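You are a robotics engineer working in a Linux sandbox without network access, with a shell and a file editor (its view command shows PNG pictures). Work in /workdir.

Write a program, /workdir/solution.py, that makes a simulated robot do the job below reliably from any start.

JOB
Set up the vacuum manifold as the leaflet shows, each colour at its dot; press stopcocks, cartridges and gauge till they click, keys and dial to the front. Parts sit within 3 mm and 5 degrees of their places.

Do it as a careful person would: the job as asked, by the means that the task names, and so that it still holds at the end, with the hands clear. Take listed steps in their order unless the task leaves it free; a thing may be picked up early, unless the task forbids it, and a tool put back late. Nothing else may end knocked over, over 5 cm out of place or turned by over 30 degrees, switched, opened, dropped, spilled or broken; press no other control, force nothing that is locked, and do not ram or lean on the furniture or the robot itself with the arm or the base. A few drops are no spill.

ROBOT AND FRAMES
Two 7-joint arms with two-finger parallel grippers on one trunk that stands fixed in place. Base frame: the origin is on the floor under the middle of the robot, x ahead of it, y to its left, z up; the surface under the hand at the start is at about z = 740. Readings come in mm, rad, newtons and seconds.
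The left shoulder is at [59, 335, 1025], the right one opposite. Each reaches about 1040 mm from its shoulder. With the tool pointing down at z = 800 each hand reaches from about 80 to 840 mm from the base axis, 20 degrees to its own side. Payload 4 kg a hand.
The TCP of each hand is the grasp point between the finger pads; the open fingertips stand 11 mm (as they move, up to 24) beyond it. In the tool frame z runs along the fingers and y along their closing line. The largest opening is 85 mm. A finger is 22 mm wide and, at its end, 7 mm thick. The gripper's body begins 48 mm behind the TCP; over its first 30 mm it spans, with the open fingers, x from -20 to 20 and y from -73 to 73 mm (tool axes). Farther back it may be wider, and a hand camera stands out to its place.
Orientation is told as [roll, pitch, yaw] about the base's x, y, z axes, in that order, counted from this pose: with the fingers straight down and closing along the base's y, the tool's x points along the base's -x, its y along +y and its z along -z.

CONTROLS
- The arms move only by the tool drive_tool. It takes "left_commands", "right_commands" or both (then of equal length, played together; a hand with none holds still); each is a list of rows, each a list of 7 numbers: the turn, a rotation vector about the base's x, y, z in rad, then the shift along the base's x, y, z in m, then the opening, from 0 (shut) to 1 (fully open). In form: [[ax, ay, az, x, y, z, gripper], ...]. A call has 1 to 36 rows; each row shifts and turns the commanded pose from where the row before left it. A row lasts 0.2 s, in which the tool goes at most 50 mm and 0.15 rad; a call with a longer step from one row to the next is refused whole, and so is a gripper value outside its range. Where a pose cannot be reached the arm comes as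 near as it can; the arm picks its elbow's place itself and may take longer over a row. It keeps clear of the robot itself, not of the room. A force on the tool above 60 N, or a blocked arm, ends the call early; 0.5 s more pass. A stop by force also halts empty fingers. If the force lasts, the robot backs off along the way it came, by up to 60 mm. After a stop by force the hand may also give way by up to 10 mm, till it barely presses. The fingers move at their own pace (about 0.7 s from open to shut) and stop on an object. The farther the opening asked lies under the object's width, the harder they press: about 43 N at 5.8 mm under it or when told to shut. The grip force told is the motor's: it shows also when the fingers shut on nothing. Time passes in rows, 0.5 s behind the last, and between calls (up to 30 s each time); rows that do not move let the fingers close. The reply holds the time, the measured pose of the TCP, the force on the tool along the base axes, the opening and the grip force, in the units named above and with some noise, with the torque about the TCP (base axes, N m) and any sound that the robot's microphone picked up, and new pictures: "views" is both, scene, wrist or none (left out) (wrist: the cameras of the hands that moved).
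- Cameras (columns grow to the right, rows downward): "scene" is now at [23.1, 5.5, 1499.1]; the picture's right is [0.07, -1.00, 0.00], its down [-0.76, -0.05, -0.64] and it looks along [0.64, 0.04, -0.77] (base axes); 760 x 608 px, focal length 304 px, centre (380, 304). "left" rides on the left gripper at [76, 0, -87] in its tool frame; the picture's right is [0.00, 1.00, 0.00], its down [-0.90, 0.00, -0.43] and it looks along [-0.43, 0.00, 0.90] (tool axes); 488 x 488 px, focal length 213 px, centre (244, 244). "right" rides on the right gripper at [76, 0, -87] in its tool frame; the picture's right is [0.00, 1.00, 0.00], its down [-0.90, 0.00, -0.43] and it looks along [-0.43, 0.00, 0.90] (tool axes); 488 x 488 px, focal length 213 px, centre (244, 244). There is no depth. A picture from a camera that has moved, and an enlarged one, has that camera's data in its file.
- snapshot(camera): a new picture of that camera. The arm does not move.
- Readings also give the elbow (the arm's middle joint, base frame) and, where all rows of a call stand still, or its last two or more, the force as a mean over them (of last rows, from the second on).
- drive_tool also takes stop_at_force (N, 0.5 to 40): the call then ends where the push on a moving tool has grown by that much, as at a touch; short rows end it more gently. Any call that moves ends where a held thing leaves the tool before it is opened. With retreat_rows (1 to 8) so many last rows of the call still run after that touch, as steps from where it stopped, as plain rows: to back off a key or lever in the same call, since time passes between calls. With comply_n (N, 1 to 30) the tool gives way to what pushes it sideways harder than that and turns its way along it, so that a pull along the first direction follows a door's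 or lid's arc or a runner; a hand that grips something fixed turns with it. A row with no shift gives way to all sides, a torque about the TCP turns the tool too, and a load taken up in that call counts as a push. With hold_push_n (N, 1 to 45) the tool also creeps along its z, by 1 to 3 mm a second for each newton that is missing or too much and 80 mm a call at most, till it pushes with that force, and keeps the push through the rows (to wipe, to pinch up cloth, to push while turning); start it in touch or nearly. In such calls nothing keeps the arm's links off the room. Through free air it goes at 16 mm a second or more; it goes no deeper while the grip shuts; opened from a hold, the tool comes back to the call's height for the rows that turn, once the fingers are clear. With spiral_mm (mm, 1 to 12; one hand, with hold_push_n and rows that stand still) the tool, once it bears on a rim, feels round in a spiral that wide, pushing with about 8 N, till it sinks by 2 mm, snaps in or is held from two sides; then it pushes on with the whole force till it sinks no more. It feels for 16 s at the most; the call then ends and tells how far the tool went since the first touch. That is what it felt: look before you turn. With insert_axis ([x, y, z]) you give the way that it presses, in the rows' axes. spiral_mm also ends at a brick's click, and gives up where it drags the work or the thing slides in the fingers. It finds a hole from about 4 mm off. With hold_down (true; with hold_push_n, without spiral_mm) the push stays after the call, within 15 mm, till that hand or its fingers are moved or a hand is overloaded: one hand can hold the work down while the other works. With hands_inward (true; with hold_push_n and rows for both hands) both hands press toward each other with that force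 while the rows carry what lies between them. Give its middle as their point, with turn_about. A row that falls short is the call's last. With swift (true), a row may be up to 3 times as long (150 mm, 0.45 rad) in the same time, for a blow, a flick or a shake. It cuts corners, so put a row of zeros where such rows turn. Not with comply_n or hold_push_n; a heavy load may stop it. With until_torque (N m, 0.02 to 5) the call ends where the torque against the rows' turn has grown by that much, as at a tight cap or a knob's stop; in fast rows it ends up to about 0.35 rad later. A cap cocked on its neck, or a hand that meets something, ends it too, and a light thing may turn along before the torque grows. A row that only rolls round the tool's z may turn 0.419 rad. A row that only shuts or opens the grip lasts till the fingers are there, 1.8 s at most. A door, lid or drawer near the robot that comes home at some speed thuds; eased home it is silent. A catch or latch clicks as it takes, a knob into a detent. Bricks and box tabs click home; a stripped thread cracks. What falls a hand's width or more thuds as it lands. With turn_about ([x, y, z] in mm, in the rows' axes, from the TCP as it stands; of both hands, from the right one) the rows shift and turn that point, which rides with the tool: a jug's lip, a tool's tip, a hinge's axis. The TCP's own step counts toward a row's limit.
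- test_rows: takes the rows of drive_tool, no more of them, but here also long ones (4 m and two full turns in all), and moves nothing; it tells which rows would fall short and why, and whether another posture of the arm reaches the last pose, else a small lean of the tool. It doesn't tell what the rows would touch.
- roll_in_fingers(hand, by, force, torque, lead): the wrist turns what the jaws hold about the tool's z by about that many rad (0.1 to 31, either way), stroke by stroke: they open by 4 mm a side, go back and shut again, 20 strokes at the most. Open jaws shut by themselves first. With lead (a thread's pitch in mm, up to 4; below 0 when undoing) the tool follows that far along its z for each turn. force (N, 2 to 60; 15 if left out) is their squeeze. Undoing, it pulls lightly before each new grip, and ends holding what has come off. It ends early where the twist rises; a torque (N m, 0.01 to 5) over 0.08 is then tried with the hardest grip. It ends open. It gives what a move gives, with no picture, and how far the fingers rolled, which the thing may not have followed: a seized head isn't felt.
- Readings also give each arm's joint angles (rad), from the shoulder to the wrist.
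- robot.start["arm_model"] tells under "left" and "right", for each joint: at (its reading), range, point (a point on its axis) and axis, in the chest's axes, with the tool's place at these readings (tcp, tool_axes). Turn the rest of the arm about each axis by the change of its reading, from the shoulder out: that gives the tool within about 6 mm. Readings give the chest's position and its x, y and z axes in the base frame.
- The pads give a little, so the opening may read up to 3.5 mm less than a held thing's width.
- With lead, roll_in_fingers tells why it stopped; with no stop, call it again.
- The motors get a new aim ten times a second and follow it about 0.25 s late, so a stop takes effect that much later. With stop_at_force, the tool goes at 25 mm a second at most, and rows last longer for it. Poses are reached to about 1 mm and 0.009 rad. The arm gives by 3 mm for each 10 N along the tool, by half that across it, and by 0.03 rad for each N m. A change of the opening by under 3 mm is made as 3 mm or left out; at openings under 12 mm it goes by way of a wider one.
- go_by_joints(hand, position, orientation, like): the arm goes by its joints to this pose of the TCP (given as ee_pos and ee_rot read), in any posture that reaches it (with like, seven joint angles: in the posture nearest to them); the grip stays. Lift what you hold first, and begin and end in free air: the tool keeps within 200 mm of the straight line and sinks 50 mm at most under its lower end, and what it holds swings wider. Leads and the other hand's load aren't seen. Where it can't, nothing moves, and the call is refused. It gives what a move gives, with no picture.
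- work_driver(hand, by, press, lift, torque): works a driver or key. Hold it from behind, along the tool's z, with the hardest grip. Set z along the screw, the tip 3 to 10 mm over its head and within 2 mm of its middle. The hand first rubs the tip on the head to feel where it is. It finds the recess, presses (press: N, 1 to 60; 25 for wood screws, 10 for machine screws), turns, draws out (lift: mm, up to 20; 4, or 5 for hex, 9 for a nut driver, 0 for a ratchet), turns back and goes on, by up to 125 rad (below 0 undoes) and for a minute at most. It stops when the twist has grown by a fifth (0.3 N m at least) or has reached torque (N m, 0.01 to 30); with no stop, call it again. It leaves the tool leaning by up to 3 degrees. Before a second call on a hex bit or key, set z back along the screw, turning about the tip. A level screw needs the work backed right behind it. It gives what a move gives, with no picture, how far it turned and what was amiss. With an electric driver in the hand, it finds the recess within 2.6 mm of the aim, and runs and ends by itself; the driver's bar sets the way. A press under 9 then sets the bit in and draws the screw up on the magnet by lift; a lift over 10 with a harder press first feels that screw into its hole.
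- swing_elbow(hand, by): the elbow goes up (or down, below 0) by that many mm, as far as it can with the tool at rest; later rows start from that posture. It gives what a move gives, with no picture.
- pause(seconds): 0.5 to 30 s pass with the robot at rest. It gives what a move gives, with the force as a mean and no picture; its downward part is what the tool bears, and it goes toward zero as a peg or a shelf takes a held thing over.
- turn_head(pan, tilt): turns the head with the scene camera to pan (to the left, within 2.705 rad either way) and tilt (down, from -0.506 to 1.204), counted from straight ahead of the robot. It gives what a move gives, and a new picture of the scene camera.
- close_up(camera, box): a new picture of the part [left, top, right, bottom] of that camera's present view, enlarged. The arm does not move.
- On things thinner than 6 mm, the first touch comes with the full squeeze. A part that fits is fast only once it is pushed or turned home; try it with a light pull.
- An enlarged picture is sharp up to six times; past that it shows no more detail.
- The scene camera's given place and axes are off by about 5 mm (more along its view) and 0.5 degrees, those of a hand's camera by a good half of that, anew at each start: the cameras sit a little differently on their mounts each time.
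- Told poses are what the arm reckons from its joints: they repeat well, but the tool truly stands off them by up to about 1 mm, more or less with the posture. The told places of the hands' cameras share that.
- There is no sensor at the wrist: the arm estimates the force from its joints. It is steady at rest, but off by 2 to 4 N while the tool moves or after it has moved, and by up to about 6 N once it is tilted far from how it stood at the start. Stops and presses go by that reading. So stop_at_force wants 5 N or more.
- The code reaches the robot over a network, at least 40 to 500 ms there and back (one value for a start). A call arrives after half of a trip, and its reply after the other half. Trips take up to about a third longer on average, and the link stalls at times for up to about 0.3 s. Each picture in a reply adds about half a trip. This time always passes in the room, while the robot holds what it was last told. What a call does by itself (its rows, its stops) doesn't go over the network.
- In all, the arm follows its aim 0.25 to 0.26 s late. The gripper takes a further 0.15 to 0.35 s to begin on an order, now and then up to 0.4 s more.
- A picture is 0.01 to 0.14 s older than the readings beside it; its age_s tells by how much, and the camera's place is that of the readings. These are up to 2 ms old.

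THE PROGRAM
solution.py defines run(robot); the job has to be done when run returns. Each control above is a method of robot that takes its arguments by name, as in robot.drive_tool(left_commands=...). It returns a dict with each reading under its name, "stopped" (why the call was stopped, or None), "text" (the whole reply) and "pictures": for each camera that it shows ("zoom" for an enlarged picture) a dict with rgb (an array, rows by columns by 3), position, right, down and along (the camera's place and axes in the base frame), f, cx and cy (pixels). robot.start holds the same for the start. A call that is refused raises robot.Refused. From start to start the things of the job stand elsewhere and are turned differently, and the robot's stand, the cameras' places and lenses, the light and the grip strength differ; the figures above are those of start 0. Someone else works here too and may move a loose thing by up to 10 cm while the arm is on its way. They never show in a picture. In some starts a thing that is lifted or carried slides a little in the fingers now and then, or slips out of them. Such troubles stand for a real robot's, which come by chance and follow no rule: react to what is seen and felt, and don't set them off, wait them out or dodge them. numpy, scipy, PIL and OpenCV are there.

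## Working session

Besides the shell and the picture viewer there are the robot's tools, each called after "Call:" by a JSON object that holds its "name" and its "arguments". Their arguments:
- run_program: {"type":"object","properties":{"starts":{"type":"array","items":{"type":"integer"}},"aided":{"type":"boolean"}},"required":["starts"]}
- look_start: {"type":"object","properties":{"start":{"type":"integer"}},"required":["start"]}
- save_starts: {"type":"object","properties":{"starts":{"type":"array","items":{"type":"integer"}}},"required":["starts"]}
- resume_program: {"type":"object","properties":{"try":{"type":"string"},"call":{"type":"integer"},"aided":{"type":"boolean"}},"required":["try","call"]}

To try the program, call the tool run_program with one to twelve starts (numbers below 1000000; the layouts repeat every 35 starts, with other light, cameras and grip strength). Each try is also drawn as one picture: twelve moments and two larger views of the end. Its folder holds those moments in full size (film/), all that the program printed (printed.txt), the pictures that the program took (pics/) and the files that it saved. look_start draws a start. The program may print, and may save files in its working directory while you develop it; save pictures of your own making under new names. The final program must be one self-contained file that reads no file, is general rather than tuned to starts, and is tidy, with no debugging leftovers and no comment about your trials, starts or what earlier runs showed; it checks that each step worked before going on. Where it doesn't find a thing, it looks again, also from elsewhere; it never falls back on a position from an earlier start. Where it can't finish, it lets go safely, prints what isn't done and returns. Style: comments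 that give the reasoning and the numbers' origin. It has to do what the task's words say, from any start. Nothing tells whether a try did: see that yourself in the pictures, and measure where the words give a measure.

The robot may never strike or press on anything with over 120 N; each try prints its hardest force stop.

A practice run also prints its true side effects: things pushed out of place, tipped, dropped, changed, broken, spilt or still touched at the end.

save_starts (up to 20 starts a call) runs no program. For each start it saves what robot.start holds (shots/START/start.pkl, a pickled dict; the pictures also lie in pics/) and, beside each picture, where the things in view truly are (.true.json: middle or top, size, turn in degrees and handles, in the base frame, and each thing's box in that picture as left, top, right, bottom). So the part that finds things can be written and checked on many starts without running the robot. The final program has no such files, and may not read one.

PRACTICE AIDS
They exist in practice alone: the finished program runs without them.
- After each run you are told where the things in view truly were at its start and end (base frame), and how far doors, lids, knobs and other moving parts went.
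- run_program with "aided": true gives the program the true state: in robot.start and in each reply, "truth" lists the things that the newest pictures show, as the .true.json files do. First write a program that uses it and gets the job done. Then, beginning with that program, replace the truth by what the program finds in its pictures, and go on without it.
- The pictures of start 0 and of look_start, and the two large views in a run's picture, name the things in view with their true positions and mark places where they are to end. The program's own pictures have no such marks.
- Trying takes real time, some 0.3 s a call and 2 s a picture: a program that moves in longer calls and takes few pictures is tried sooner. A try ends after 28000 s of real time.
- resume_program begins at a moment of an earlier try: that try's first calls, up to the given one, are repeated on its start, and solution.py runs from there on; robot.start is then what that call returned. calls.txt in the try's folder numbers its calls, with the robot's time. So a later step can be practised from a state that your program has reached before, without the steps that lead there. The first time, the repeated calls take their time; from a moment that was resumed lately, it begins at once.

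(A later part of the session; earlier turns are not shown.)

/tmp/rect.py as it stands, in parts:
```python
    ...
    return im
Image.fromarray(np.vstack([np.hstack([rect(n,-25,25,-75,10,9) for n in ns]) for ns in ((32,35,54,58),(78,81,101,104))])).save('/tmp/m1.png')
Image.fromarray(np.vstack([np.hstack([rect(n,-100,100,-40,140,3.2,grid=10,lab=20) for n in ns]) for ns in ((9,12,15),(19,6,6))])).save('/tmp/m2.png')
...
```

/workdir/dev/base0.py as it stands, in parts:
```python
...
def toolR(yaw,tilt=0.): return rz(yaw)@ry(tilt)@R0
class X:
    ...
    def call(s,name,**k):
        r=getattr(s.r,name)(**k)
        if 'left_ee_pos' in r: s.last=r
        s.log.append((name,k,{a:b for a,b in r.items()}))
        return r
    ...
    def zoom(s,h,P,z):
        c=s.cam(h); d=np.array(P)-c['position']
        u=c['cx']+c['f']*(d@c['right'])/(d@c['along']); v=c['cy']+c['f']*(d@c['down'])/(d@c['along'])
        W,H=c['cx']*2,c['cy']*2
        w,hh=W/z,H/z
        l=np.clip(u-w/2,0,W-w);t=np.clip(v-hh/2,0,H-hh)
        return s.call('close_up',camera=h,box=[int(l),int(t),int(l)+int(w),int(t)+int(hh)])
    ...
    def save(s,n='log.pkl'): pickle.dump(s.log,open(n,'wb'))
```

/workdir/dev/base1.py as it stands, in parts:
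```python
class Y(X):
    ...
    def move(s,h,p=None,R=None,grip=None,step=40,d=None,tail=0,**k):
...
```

View /tmp/m1.png

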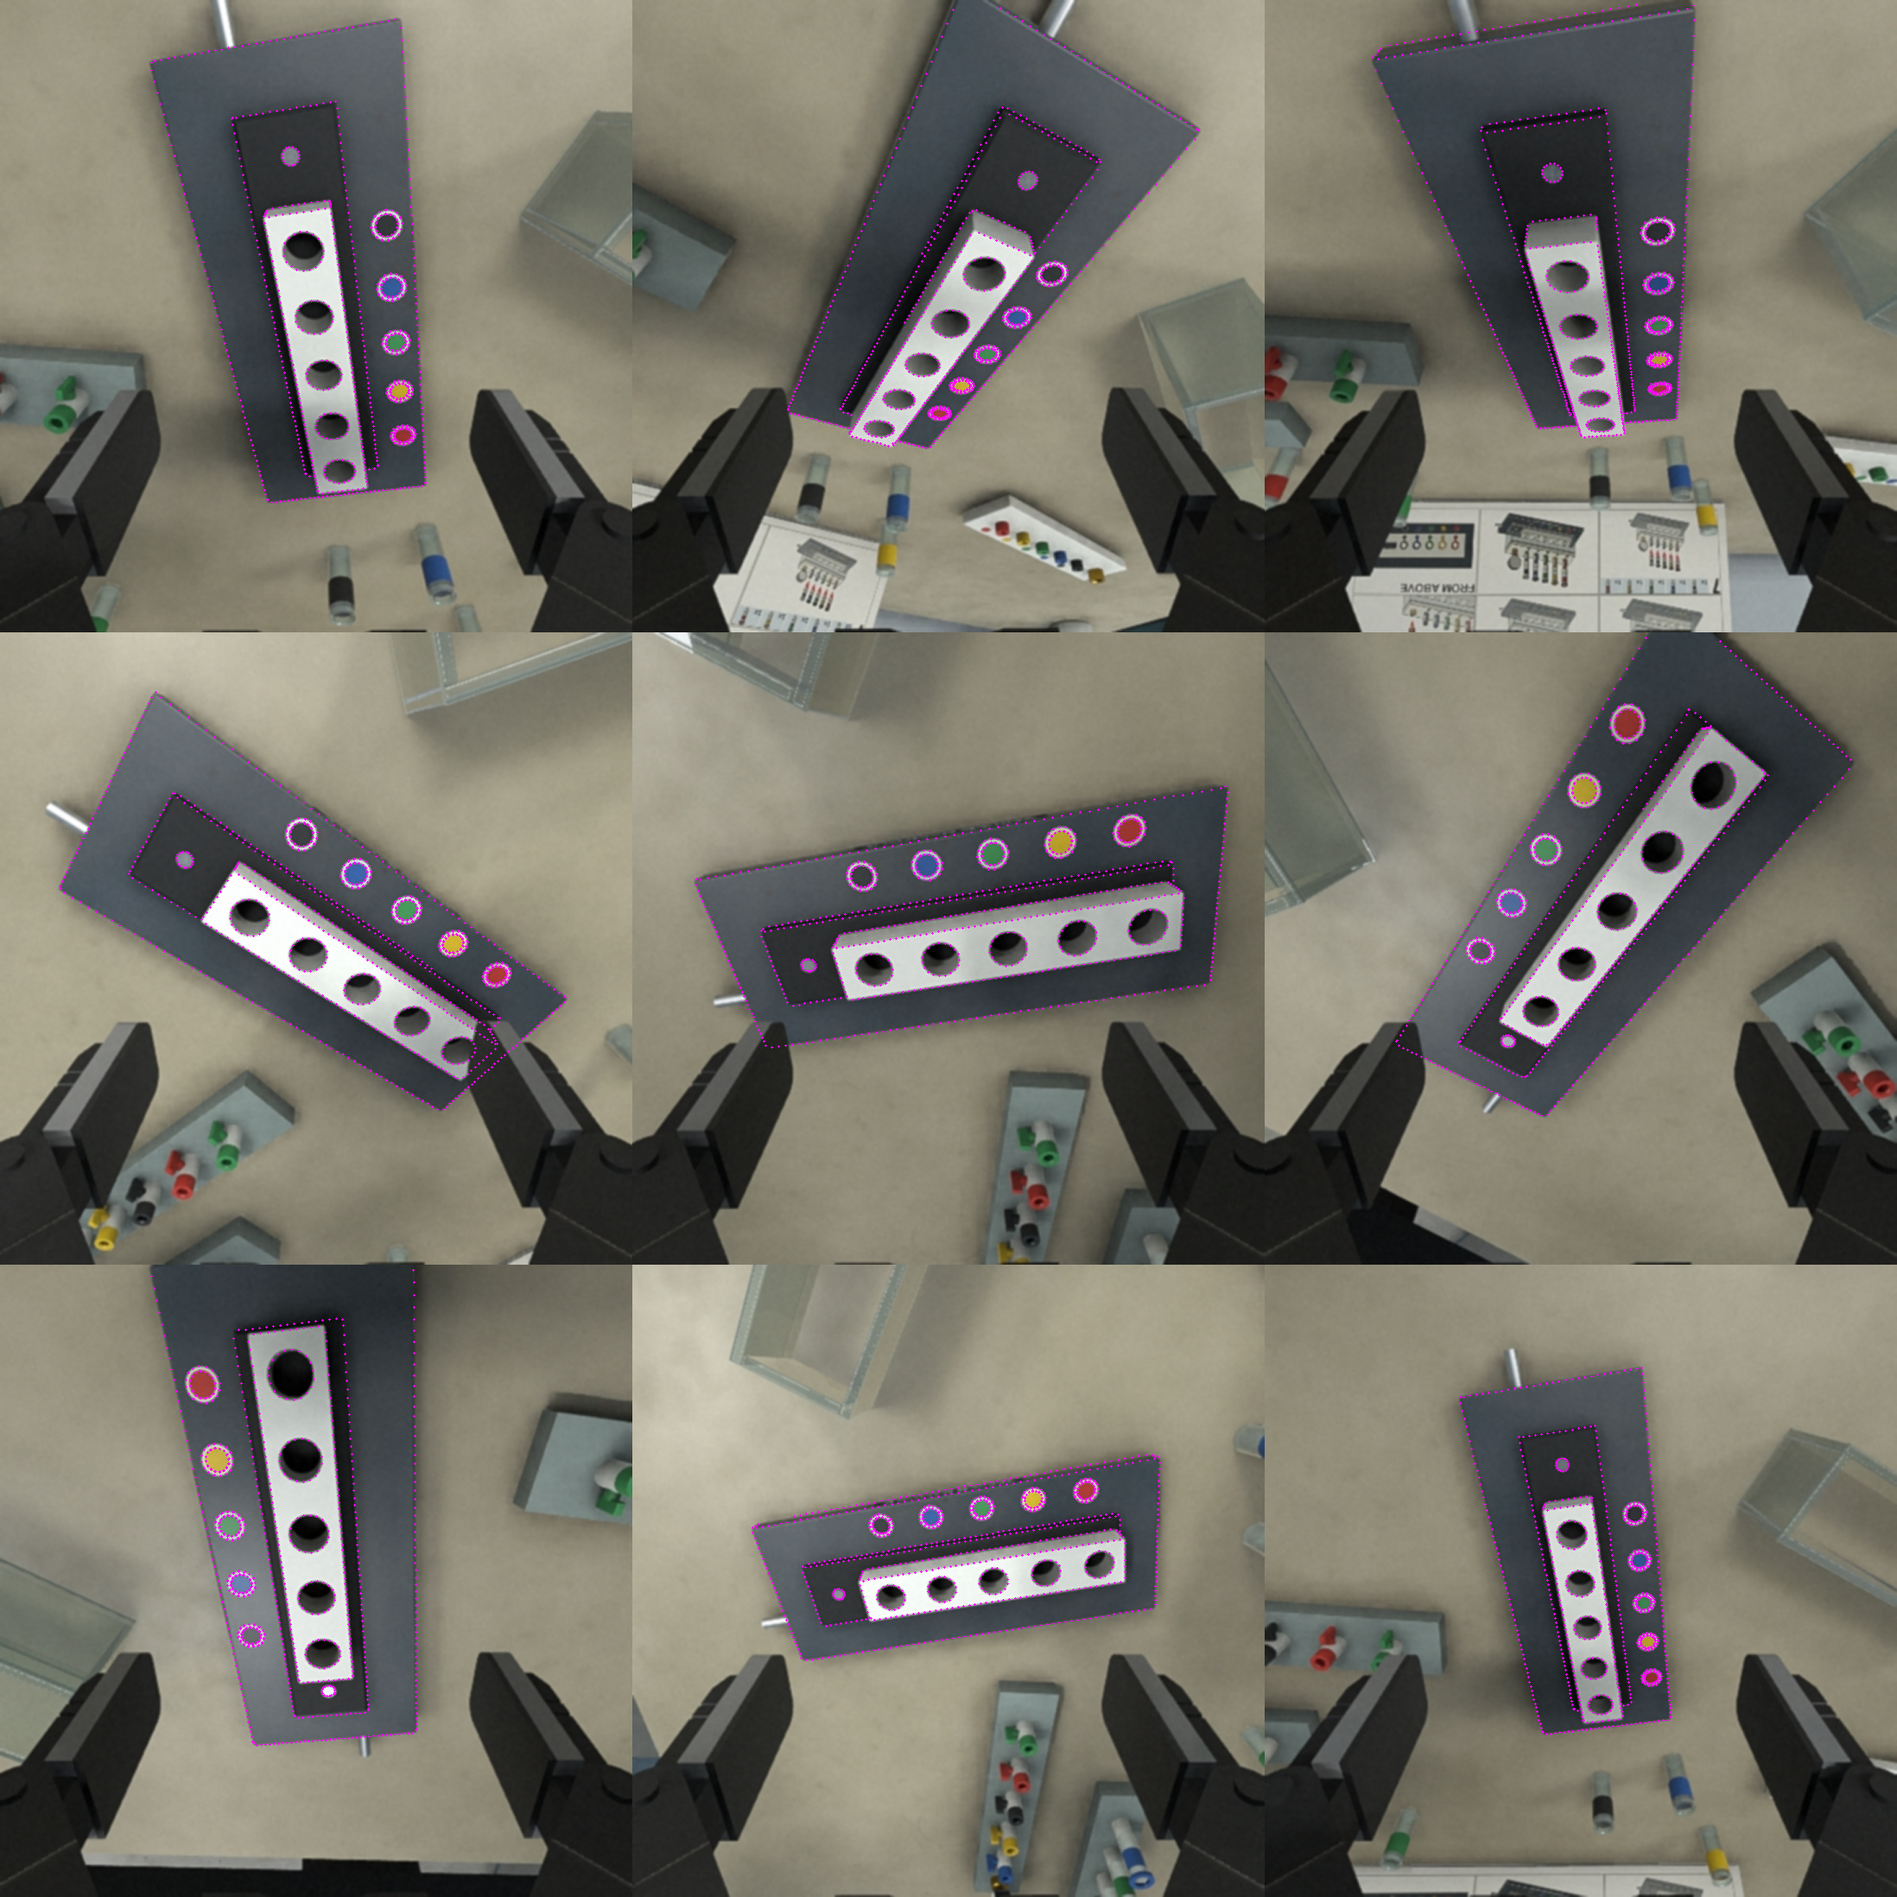

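View /tmp/m2.png

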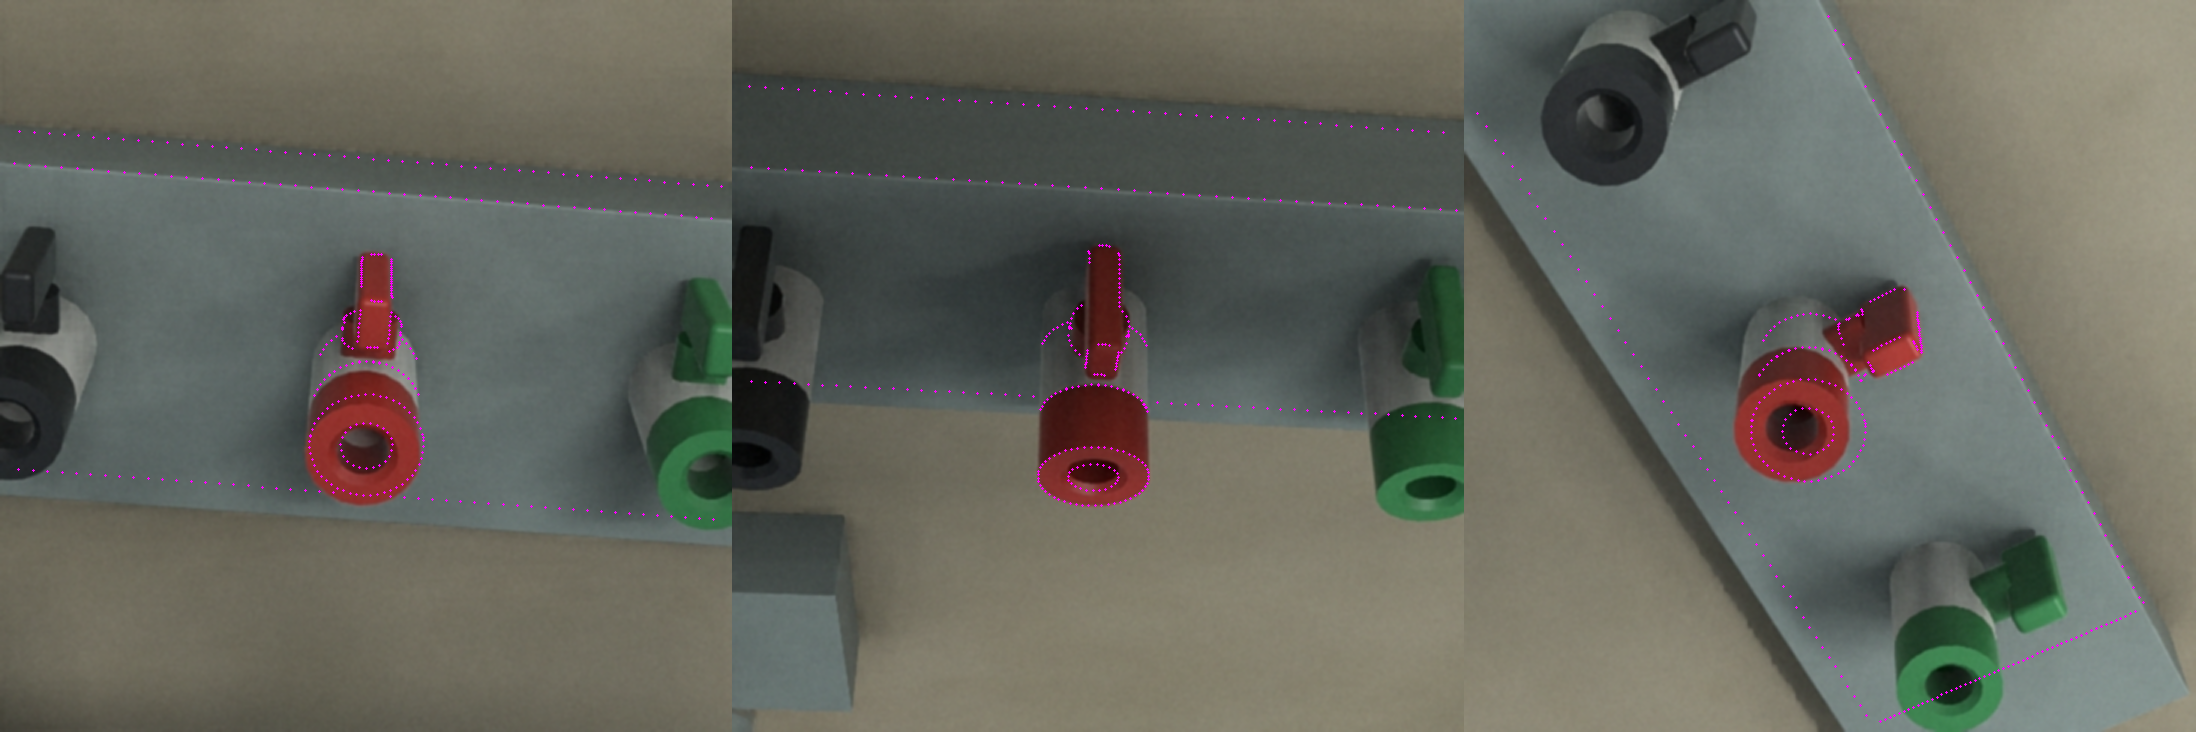

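```bash
cd /workdir; sed -i 's/(32,35,54,58)/(32,35,55,58)/' /tmp/rect.py; python3 /tmp/rect.py; python3 -c "
from PIL import Image
a=Image.open('/tmp/m2.png');b=Image.open('/tmp/m3.png');a.paste(b.resize((535,576)),(640,576));a.crop((0,0,1920,1152)).save('/tmp/m2.png')"
```

```text
(no output)
```

View /tmp/m1.png

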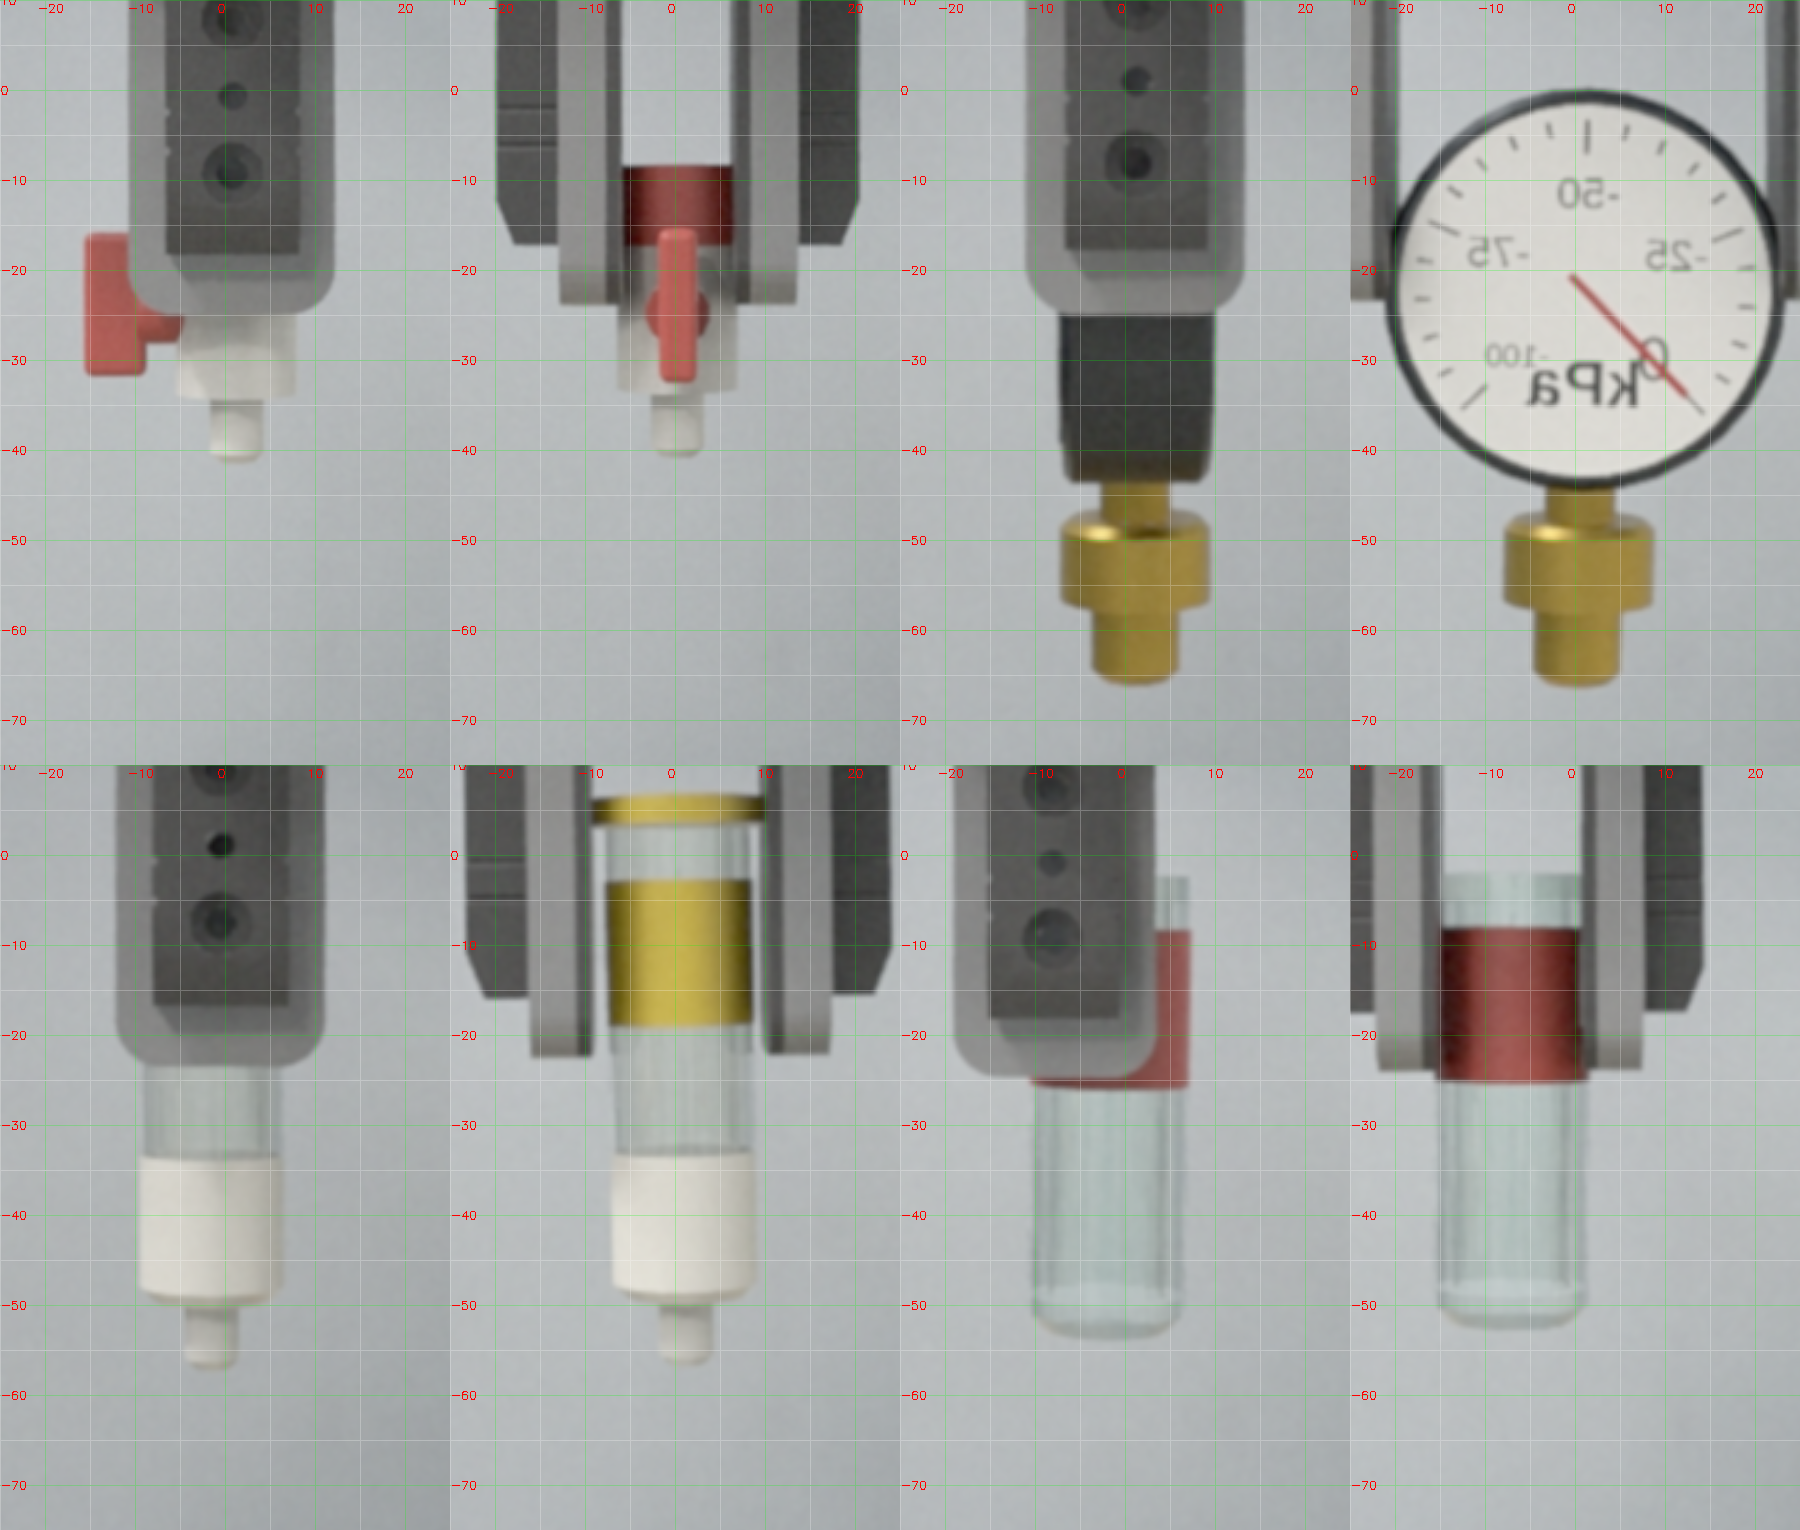

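View /tmp/m2.png

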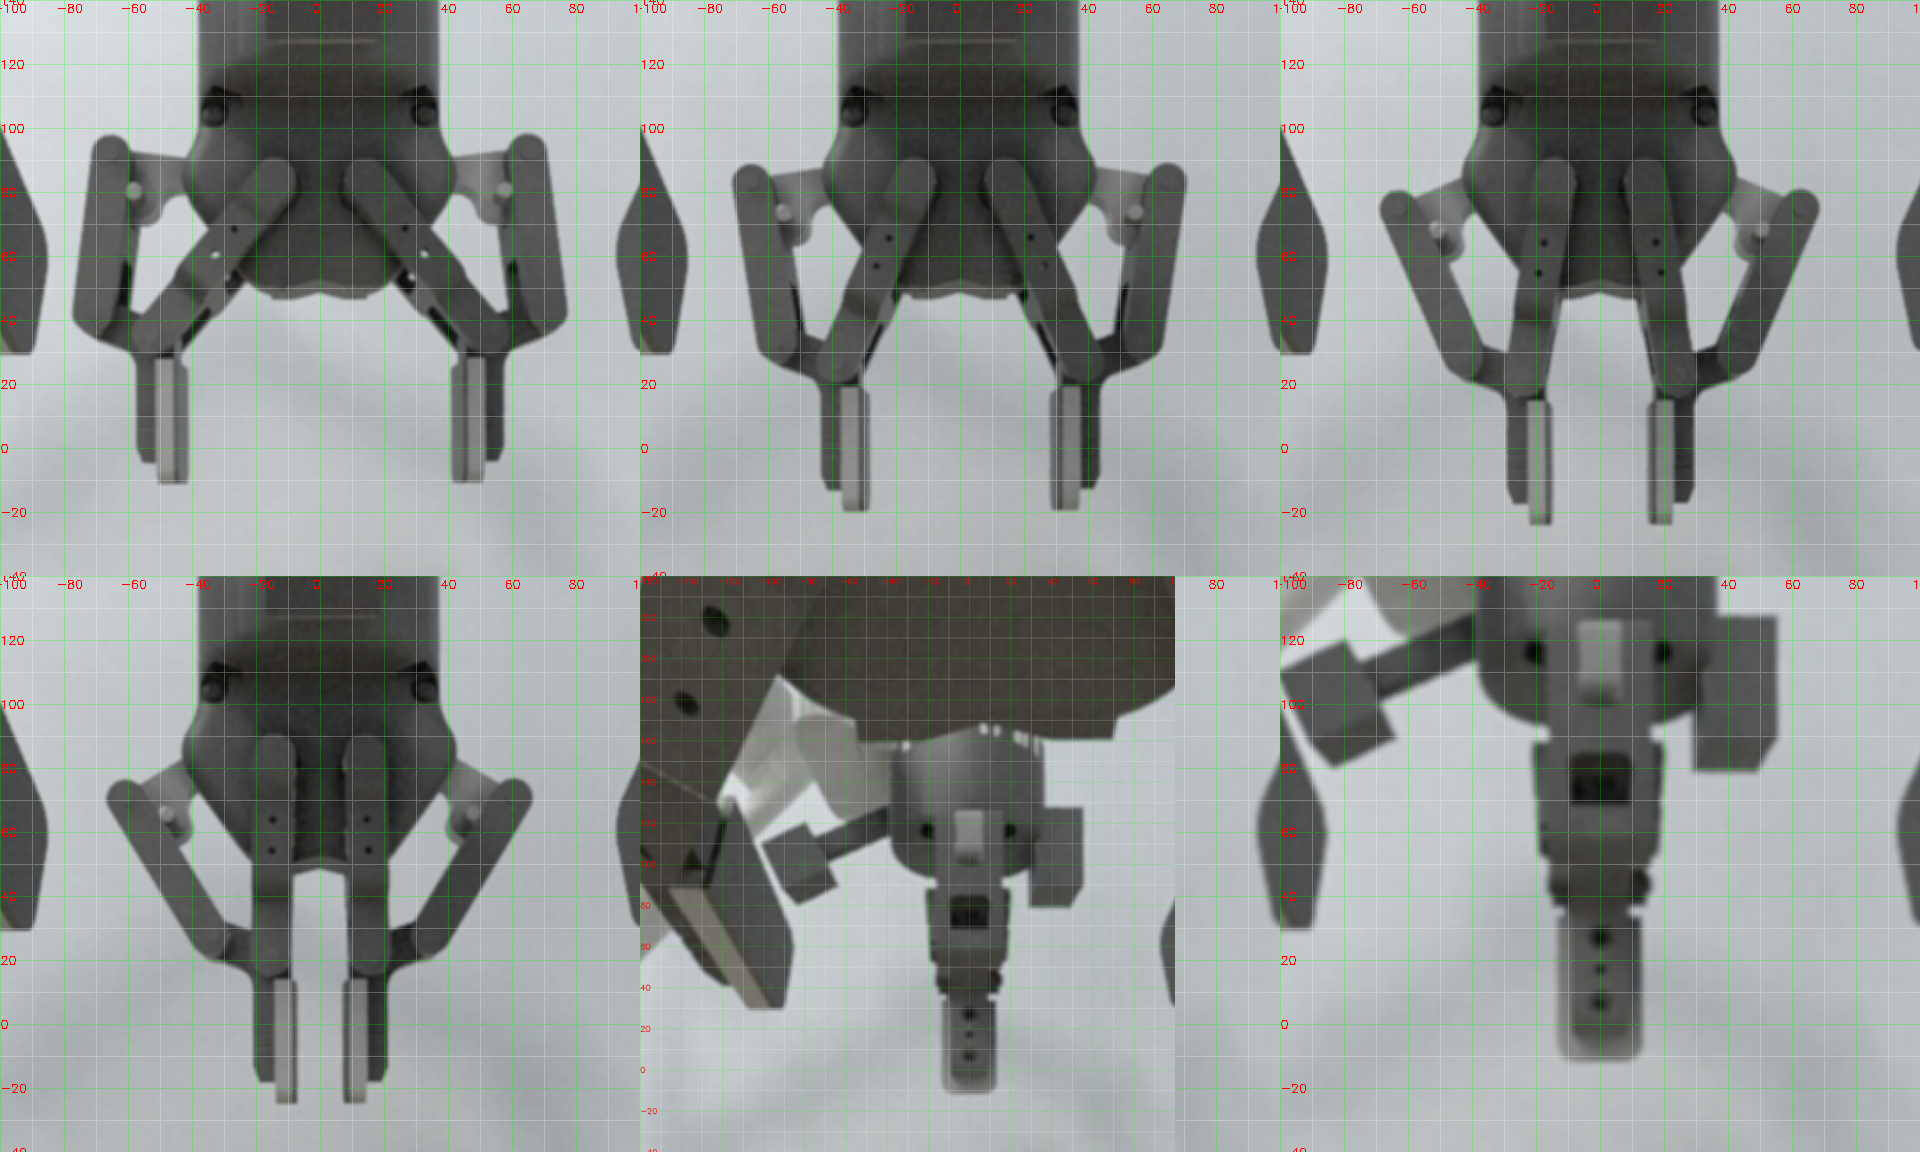

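```bash
cd /workdir; cat dev/base0.py dev/base1.py > solution.py; cat >> solution.py <<'EOF'
def run(robot):
    x=Y(robot); D=np.radians
    try:
        h='left'
        x.move('right',[450,-330,1000])
        B=np.array([560.85,88.93]);by=D(-171.89)
        x.move(h,[533.3,310,900],toolR(D(61.8))); x.zoom(h,[533.3,310,790],1.6)
        x.move(h,[533.3,310,805],step=20); x.move(h,grip=0); x.call('snapshot',camera=h)
        x.move(h,[533.3,310,910],step=20)
        x.move(h,[*B,910],toolR(by+np.pi)); x.call('snapshot',camera=h)
        x.move(h,[*B,835],step=15); x.call('snapshot',camera=h); x.zoom('scene',[*B,780],6)
        x.move(h,[*B,812],step=3,stop_at_force=8)
        x.move(h,grip=80); x.move(h,[*B,930]); x.zoom(h,[*B,790],1.6); x.zoom('scene',[*B,780],6)
        P=[776.3,378.3]
        x.move(h,[*P,900],toolR(D(76.68))); x.zoom(h,[*P,760],1.6)
        x.move(h,[*P,763],step=20); x.move(h,grip=0); x.call('snapshot',camera=h)
        x.move(h,[*P,920],step=20)
        x.move(h,[*B,920],toolR(by)); x.call('snapshot',camera=h); x.zoom('scene',[*B,880],6)
        x.move(h,[*B,852],step=15); x.call('snapshot',camera=h)
        x.move(h,[*B,833],step=3,stop_at_force=8)
        x.move(h,grip=80); x.move(h,[*B,980]); x.zoom(h,[*B,835],1.6); x.zoom('scene',[*B,780],6)
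        x.move(h,[500,400,1000])
        h='right'; B=np.array([561.98,90.05]);by=D(-171.49); y0=D(-4.5)
        def port(u): return B+u*np.array([np.cos(by),np.sin(by)])
        def press(p,z,depth,w,yaw):
            x.move(h,[*p,960],toolR(yaw)); x.move(h,[*p,z+20]); x.zoom(h,[*p,z-20],3)
            x.move(h,[*p,z+9],step=3)
            for k in range(depth):
                r=x.move(h,d=[0,0,-2])
                if r['right_contact_force'][2]>45: break
            x.zoom('scene',[*p,z-20],6)
            x.move(h,grip=w); x.move(h,[*p,980]); x.zoom(h,[*p,z-20],4)
        P=[607,-95.5]
        x.move(h,[*P,880],toolR(y0),grip=30); x.move(h,[*P,790],step=20); x.move(h,grip=0); x.move(h,[*P,960],step=20)
        press(port(-88.2),790-748.5+817+26-7,14,24,by+np.pi/2)
        P=[593,-263.5]
        x.move(h,[*P,960],toolR(y0),grip=56); x.move(h,[*P,808],step=20); x.move(h,grip=0); x.move(h,[*P,960],step=20)
        press(port(90),808-747.5+817+28-8.5,14,54,by+np.pi/2)
        P=[703,-261.3]
        x.move(h,[*P,960],toolR(y0),grip=36); x.move(h,[*P,815],step=20); x.move(h,grip=0); x.move(h,[*P,960],step=20)
        press(port(-88.2),815-748.5+817+26-7+25,14,32,by+np.pi/2)
    finally:
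        x.save()
EOF
```

```text
(no output)
```

Call:
{"name": "run_program", "arguments": {"starts": [0], "aided": true}}

```text
start 0: the program ran to its end; ended at 129 s after 112 calls; force stops 0; side effects: none; picture: runs/006_start0/film.png
truly, at the start (base frame, mm): manifold base middle [551.0, 89.0, 759.0], turned -172.0 degrees; red catch vial middle [768.0, -178.0, 766.0], turned -8.0 degrees; yellow catch vial middle [843.0, 216.0, 766.0], turned -2.0 degrees; green catch vial middle [815.0, -82.0, 766.0], turned -72.0 degrees; blue catch vial middle [746.0, 172.0, 766.0], turned -84.0 degrees; black catch vial middle [768.0, 107.0, 766.0], turned 121.0 degrees; glass chamber middle [534.0, 310.0, 775.0], turned -118.0 degrees; manifold top plate middle [776.0, 379.0, 754.0], turned 77.0 degrees; red luer stopcock middle [602.0, -95.0, 765.0], turned -95.0 degrees; red silica cartridge middle [697.0, -345.0, 780.0], turned -94.0 degrees; yellow luer stopcock middle [595.0, -179.0, 765.0], turned -95.0 degrees; yellow silica cartridge middle [702.0, -261.0, 780.0], turned -94.0 degrees; green luer stopcock middle [606.0, -54.0, 765.0], turned -95.0 degrees; green silica cartridge middle [705.0, -219.0, 780.0], turned -94.0 degrees; blue luer stopcock middle [592.0, -221.0, 765.0], turned -95.0 degrees; blue silica cartridge middle [707.0, -177.0, 780.0], turned -94.0 degrees
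truly, at the end (base frame, mm): manifold base middle [551.0, 89.0, 759.0], turned -172.0 degrees; red catch vial middle [768.0, -178.0, 766.0], turned -8.0 degrees; yellow catch vial middle [843.0, 216.0, 766.0], turned -2.0 degrees; green catch vial middle [815.0, -82.0, 766.0], turned -72.0 degrees; blue catch vial middle [746.0, 172.0, 766.0], turned -84.0 degrees; black catch vial middle [768.0, 107.0, 766.0], turned 121.0 degrees; glass chamber middle [561.0, 90.0, 789.0], turned -172.0 degrees; manifold top plate middle [559.0, 89.0, 836.0], turned -171.0 degrees; red luer stopcock middle [619.0, 50.0, 759.0], turned 9.0 degrees; yellow luer stopcock middle [595.0, -179.0, 765.0], turned -95.0 degrees; yellow silica cartridge middle [702.0, -261.0, 780.0], turned -94.0 degrees; green luer stopcock middle [606.0, -54.0, 765.0], turned -95.0 degrees; green silica cartridge middle [705.0, -219.0, 780.0], turned -94.0 degrees; blue luer stopcock middle [592.0, -221.0, 765.0], turned -95.0 degrees; blue silica cartridge middle [707.0, -177.0, 780.0], turned -94.0 degrees; black luer stopcock middle [599.0, -137.0, 765.0], turned -95.0 degrees
-1.9, -0.8, 0.7] w 0.6 2.1 stopped in row 3 (right hand): the held thing left the tool; the commanded pose is now the measured one t 109.9 ['stopped in row 3 (right hand): the held thing left the tool; the commanded pose is now the measured one']
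[649.2 103.1 960. ] right at [653.0, 45.1, 944.2] [0.008, 0.004, -1.192] F [-1.5, 0.0, 1.6] w 0.0 34.4 None t 113.2 []
[649.2 103.1 947.5] right at [652.5, 44.4, 932.2] [0.008, 0.004, -1.192] F [-0.9, -0.9, 1.9] w 0.0 34.5 None t 114.0 []
[649.2 103.1 936.5] right at [652.7, 44.5, 920.9] [0.01, 0.005, -1.192] F [-1.2, -0.8, 1.9] w 0.0 34.4 None t 115.5 []
[649.2 103.1 934.5] right at [652.5, 44.6, 918.8] [0.01, 0.004, -1.192] F [-1.1, -1.3, 2.0] w 0.0 34.3 None t 116.3 []
[649.2 103.1 932.5] right at [652.6, 44.6, 916.9] [0.01, 0.004, -1.192] F [-1.3, -1.1, 1.6] w 0.0 34.7 None t 117.0 []
[649.2 103.1 930.5] right at [652.5, 44.6, 914.8] [0.01, 0.005, -1.192] F [-2.2, -0.5, 1.9] w 0.0 34.2 None t 117.8 []
[649.2 103.1 928.5] right at [652.5, 44.8, 912.9] [0.01, 0.004, -1.192] F [-2.2, -0.3, 2.0] w 0.0 34.7 None t 118.6 []
[649.2 103.1 926.5] right at [652.4, 44.5, 910.9] [0.008, 0.004, -1.192] F [-1.9, 0.0, 2.2] w 0.0 34.5 None t 119.4 []
[649.2 103.1 924.5] right at [652.7, 44.8, 909.0] [0.01, 0.004, -1.192] F [-2.1, 0.1, 2.2] w 0.0 34.9 None t 120.2 []
[649.2 103.1 922.5] right at [652.6, 44.6, 907.1] [0.01, 0.004, -1.192] F [-2.2, -0.2, 1.2] w 0.0 34.5 None t 121.1 []
[649.2 103.1 920.5] right at [652.5, 44.6, 905.0] [0.01, 0.004, -1.192] F [-1.6, 0.9, 1.4] w 0.0 34.9 None t 121.9 []
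[649.2 103.1 918.5] right at [652.3, 44.6, 902.9] [0.008, 0.004, -1.192] F [-1.4, 1.2, 1.6] w 0.0 34.5 None t 122.7 []
[649.2 103.1 916.5] right at [652.7, 44.5, 901.0] [0.01, 0.004, -1.192] F [-1.9, 1.0, 0.6] w 0.0 34.0 None t 123.5 []
[649.2 103.1 914.5] right at [652.6, 44.6, 899.0] [0.01, 0.004, -1.192] F [-1.6, 1.2, 1.2] w 0.0 34.6 None t 124.3 []
[649.2 103.1 912.5] right at [652.3, 44.8, 896.1] [0.01, 0.004, -1.192] F [-1.6, 1.9, 1.5] w 0.0 34.5 None t 125.1 []
[649.2 103.1 910.5] right at [652.2, 44.6, 895.0] [0.01, 0.004, -1.192] F [-1.4, 1.5, 1.7] w 0.0 34.8 None t 125.9 []
[649.2 103.1 908.5] right at [653.1, 45.2, 892.9] [0.01, 0.004, -1.192] F [-1.6, 0.5, 1.2] w 0.0 35.2 None t 126.7 []
[649.2 103.1 908.5] right at [652.9, 45.2, 892.7] [0.01, 0.004, -1.192] F [-1.8, 0.5, 1.1] w 32.0 0.1 None t 128.0 []
[649.2 103.1 980. ] right at [652.1, 44.8, 951.7] [0.014, 0.005, -1.19] F [-1.5, 0.9, 0.7] w 32.0 0.0 None t 129.3 []
```

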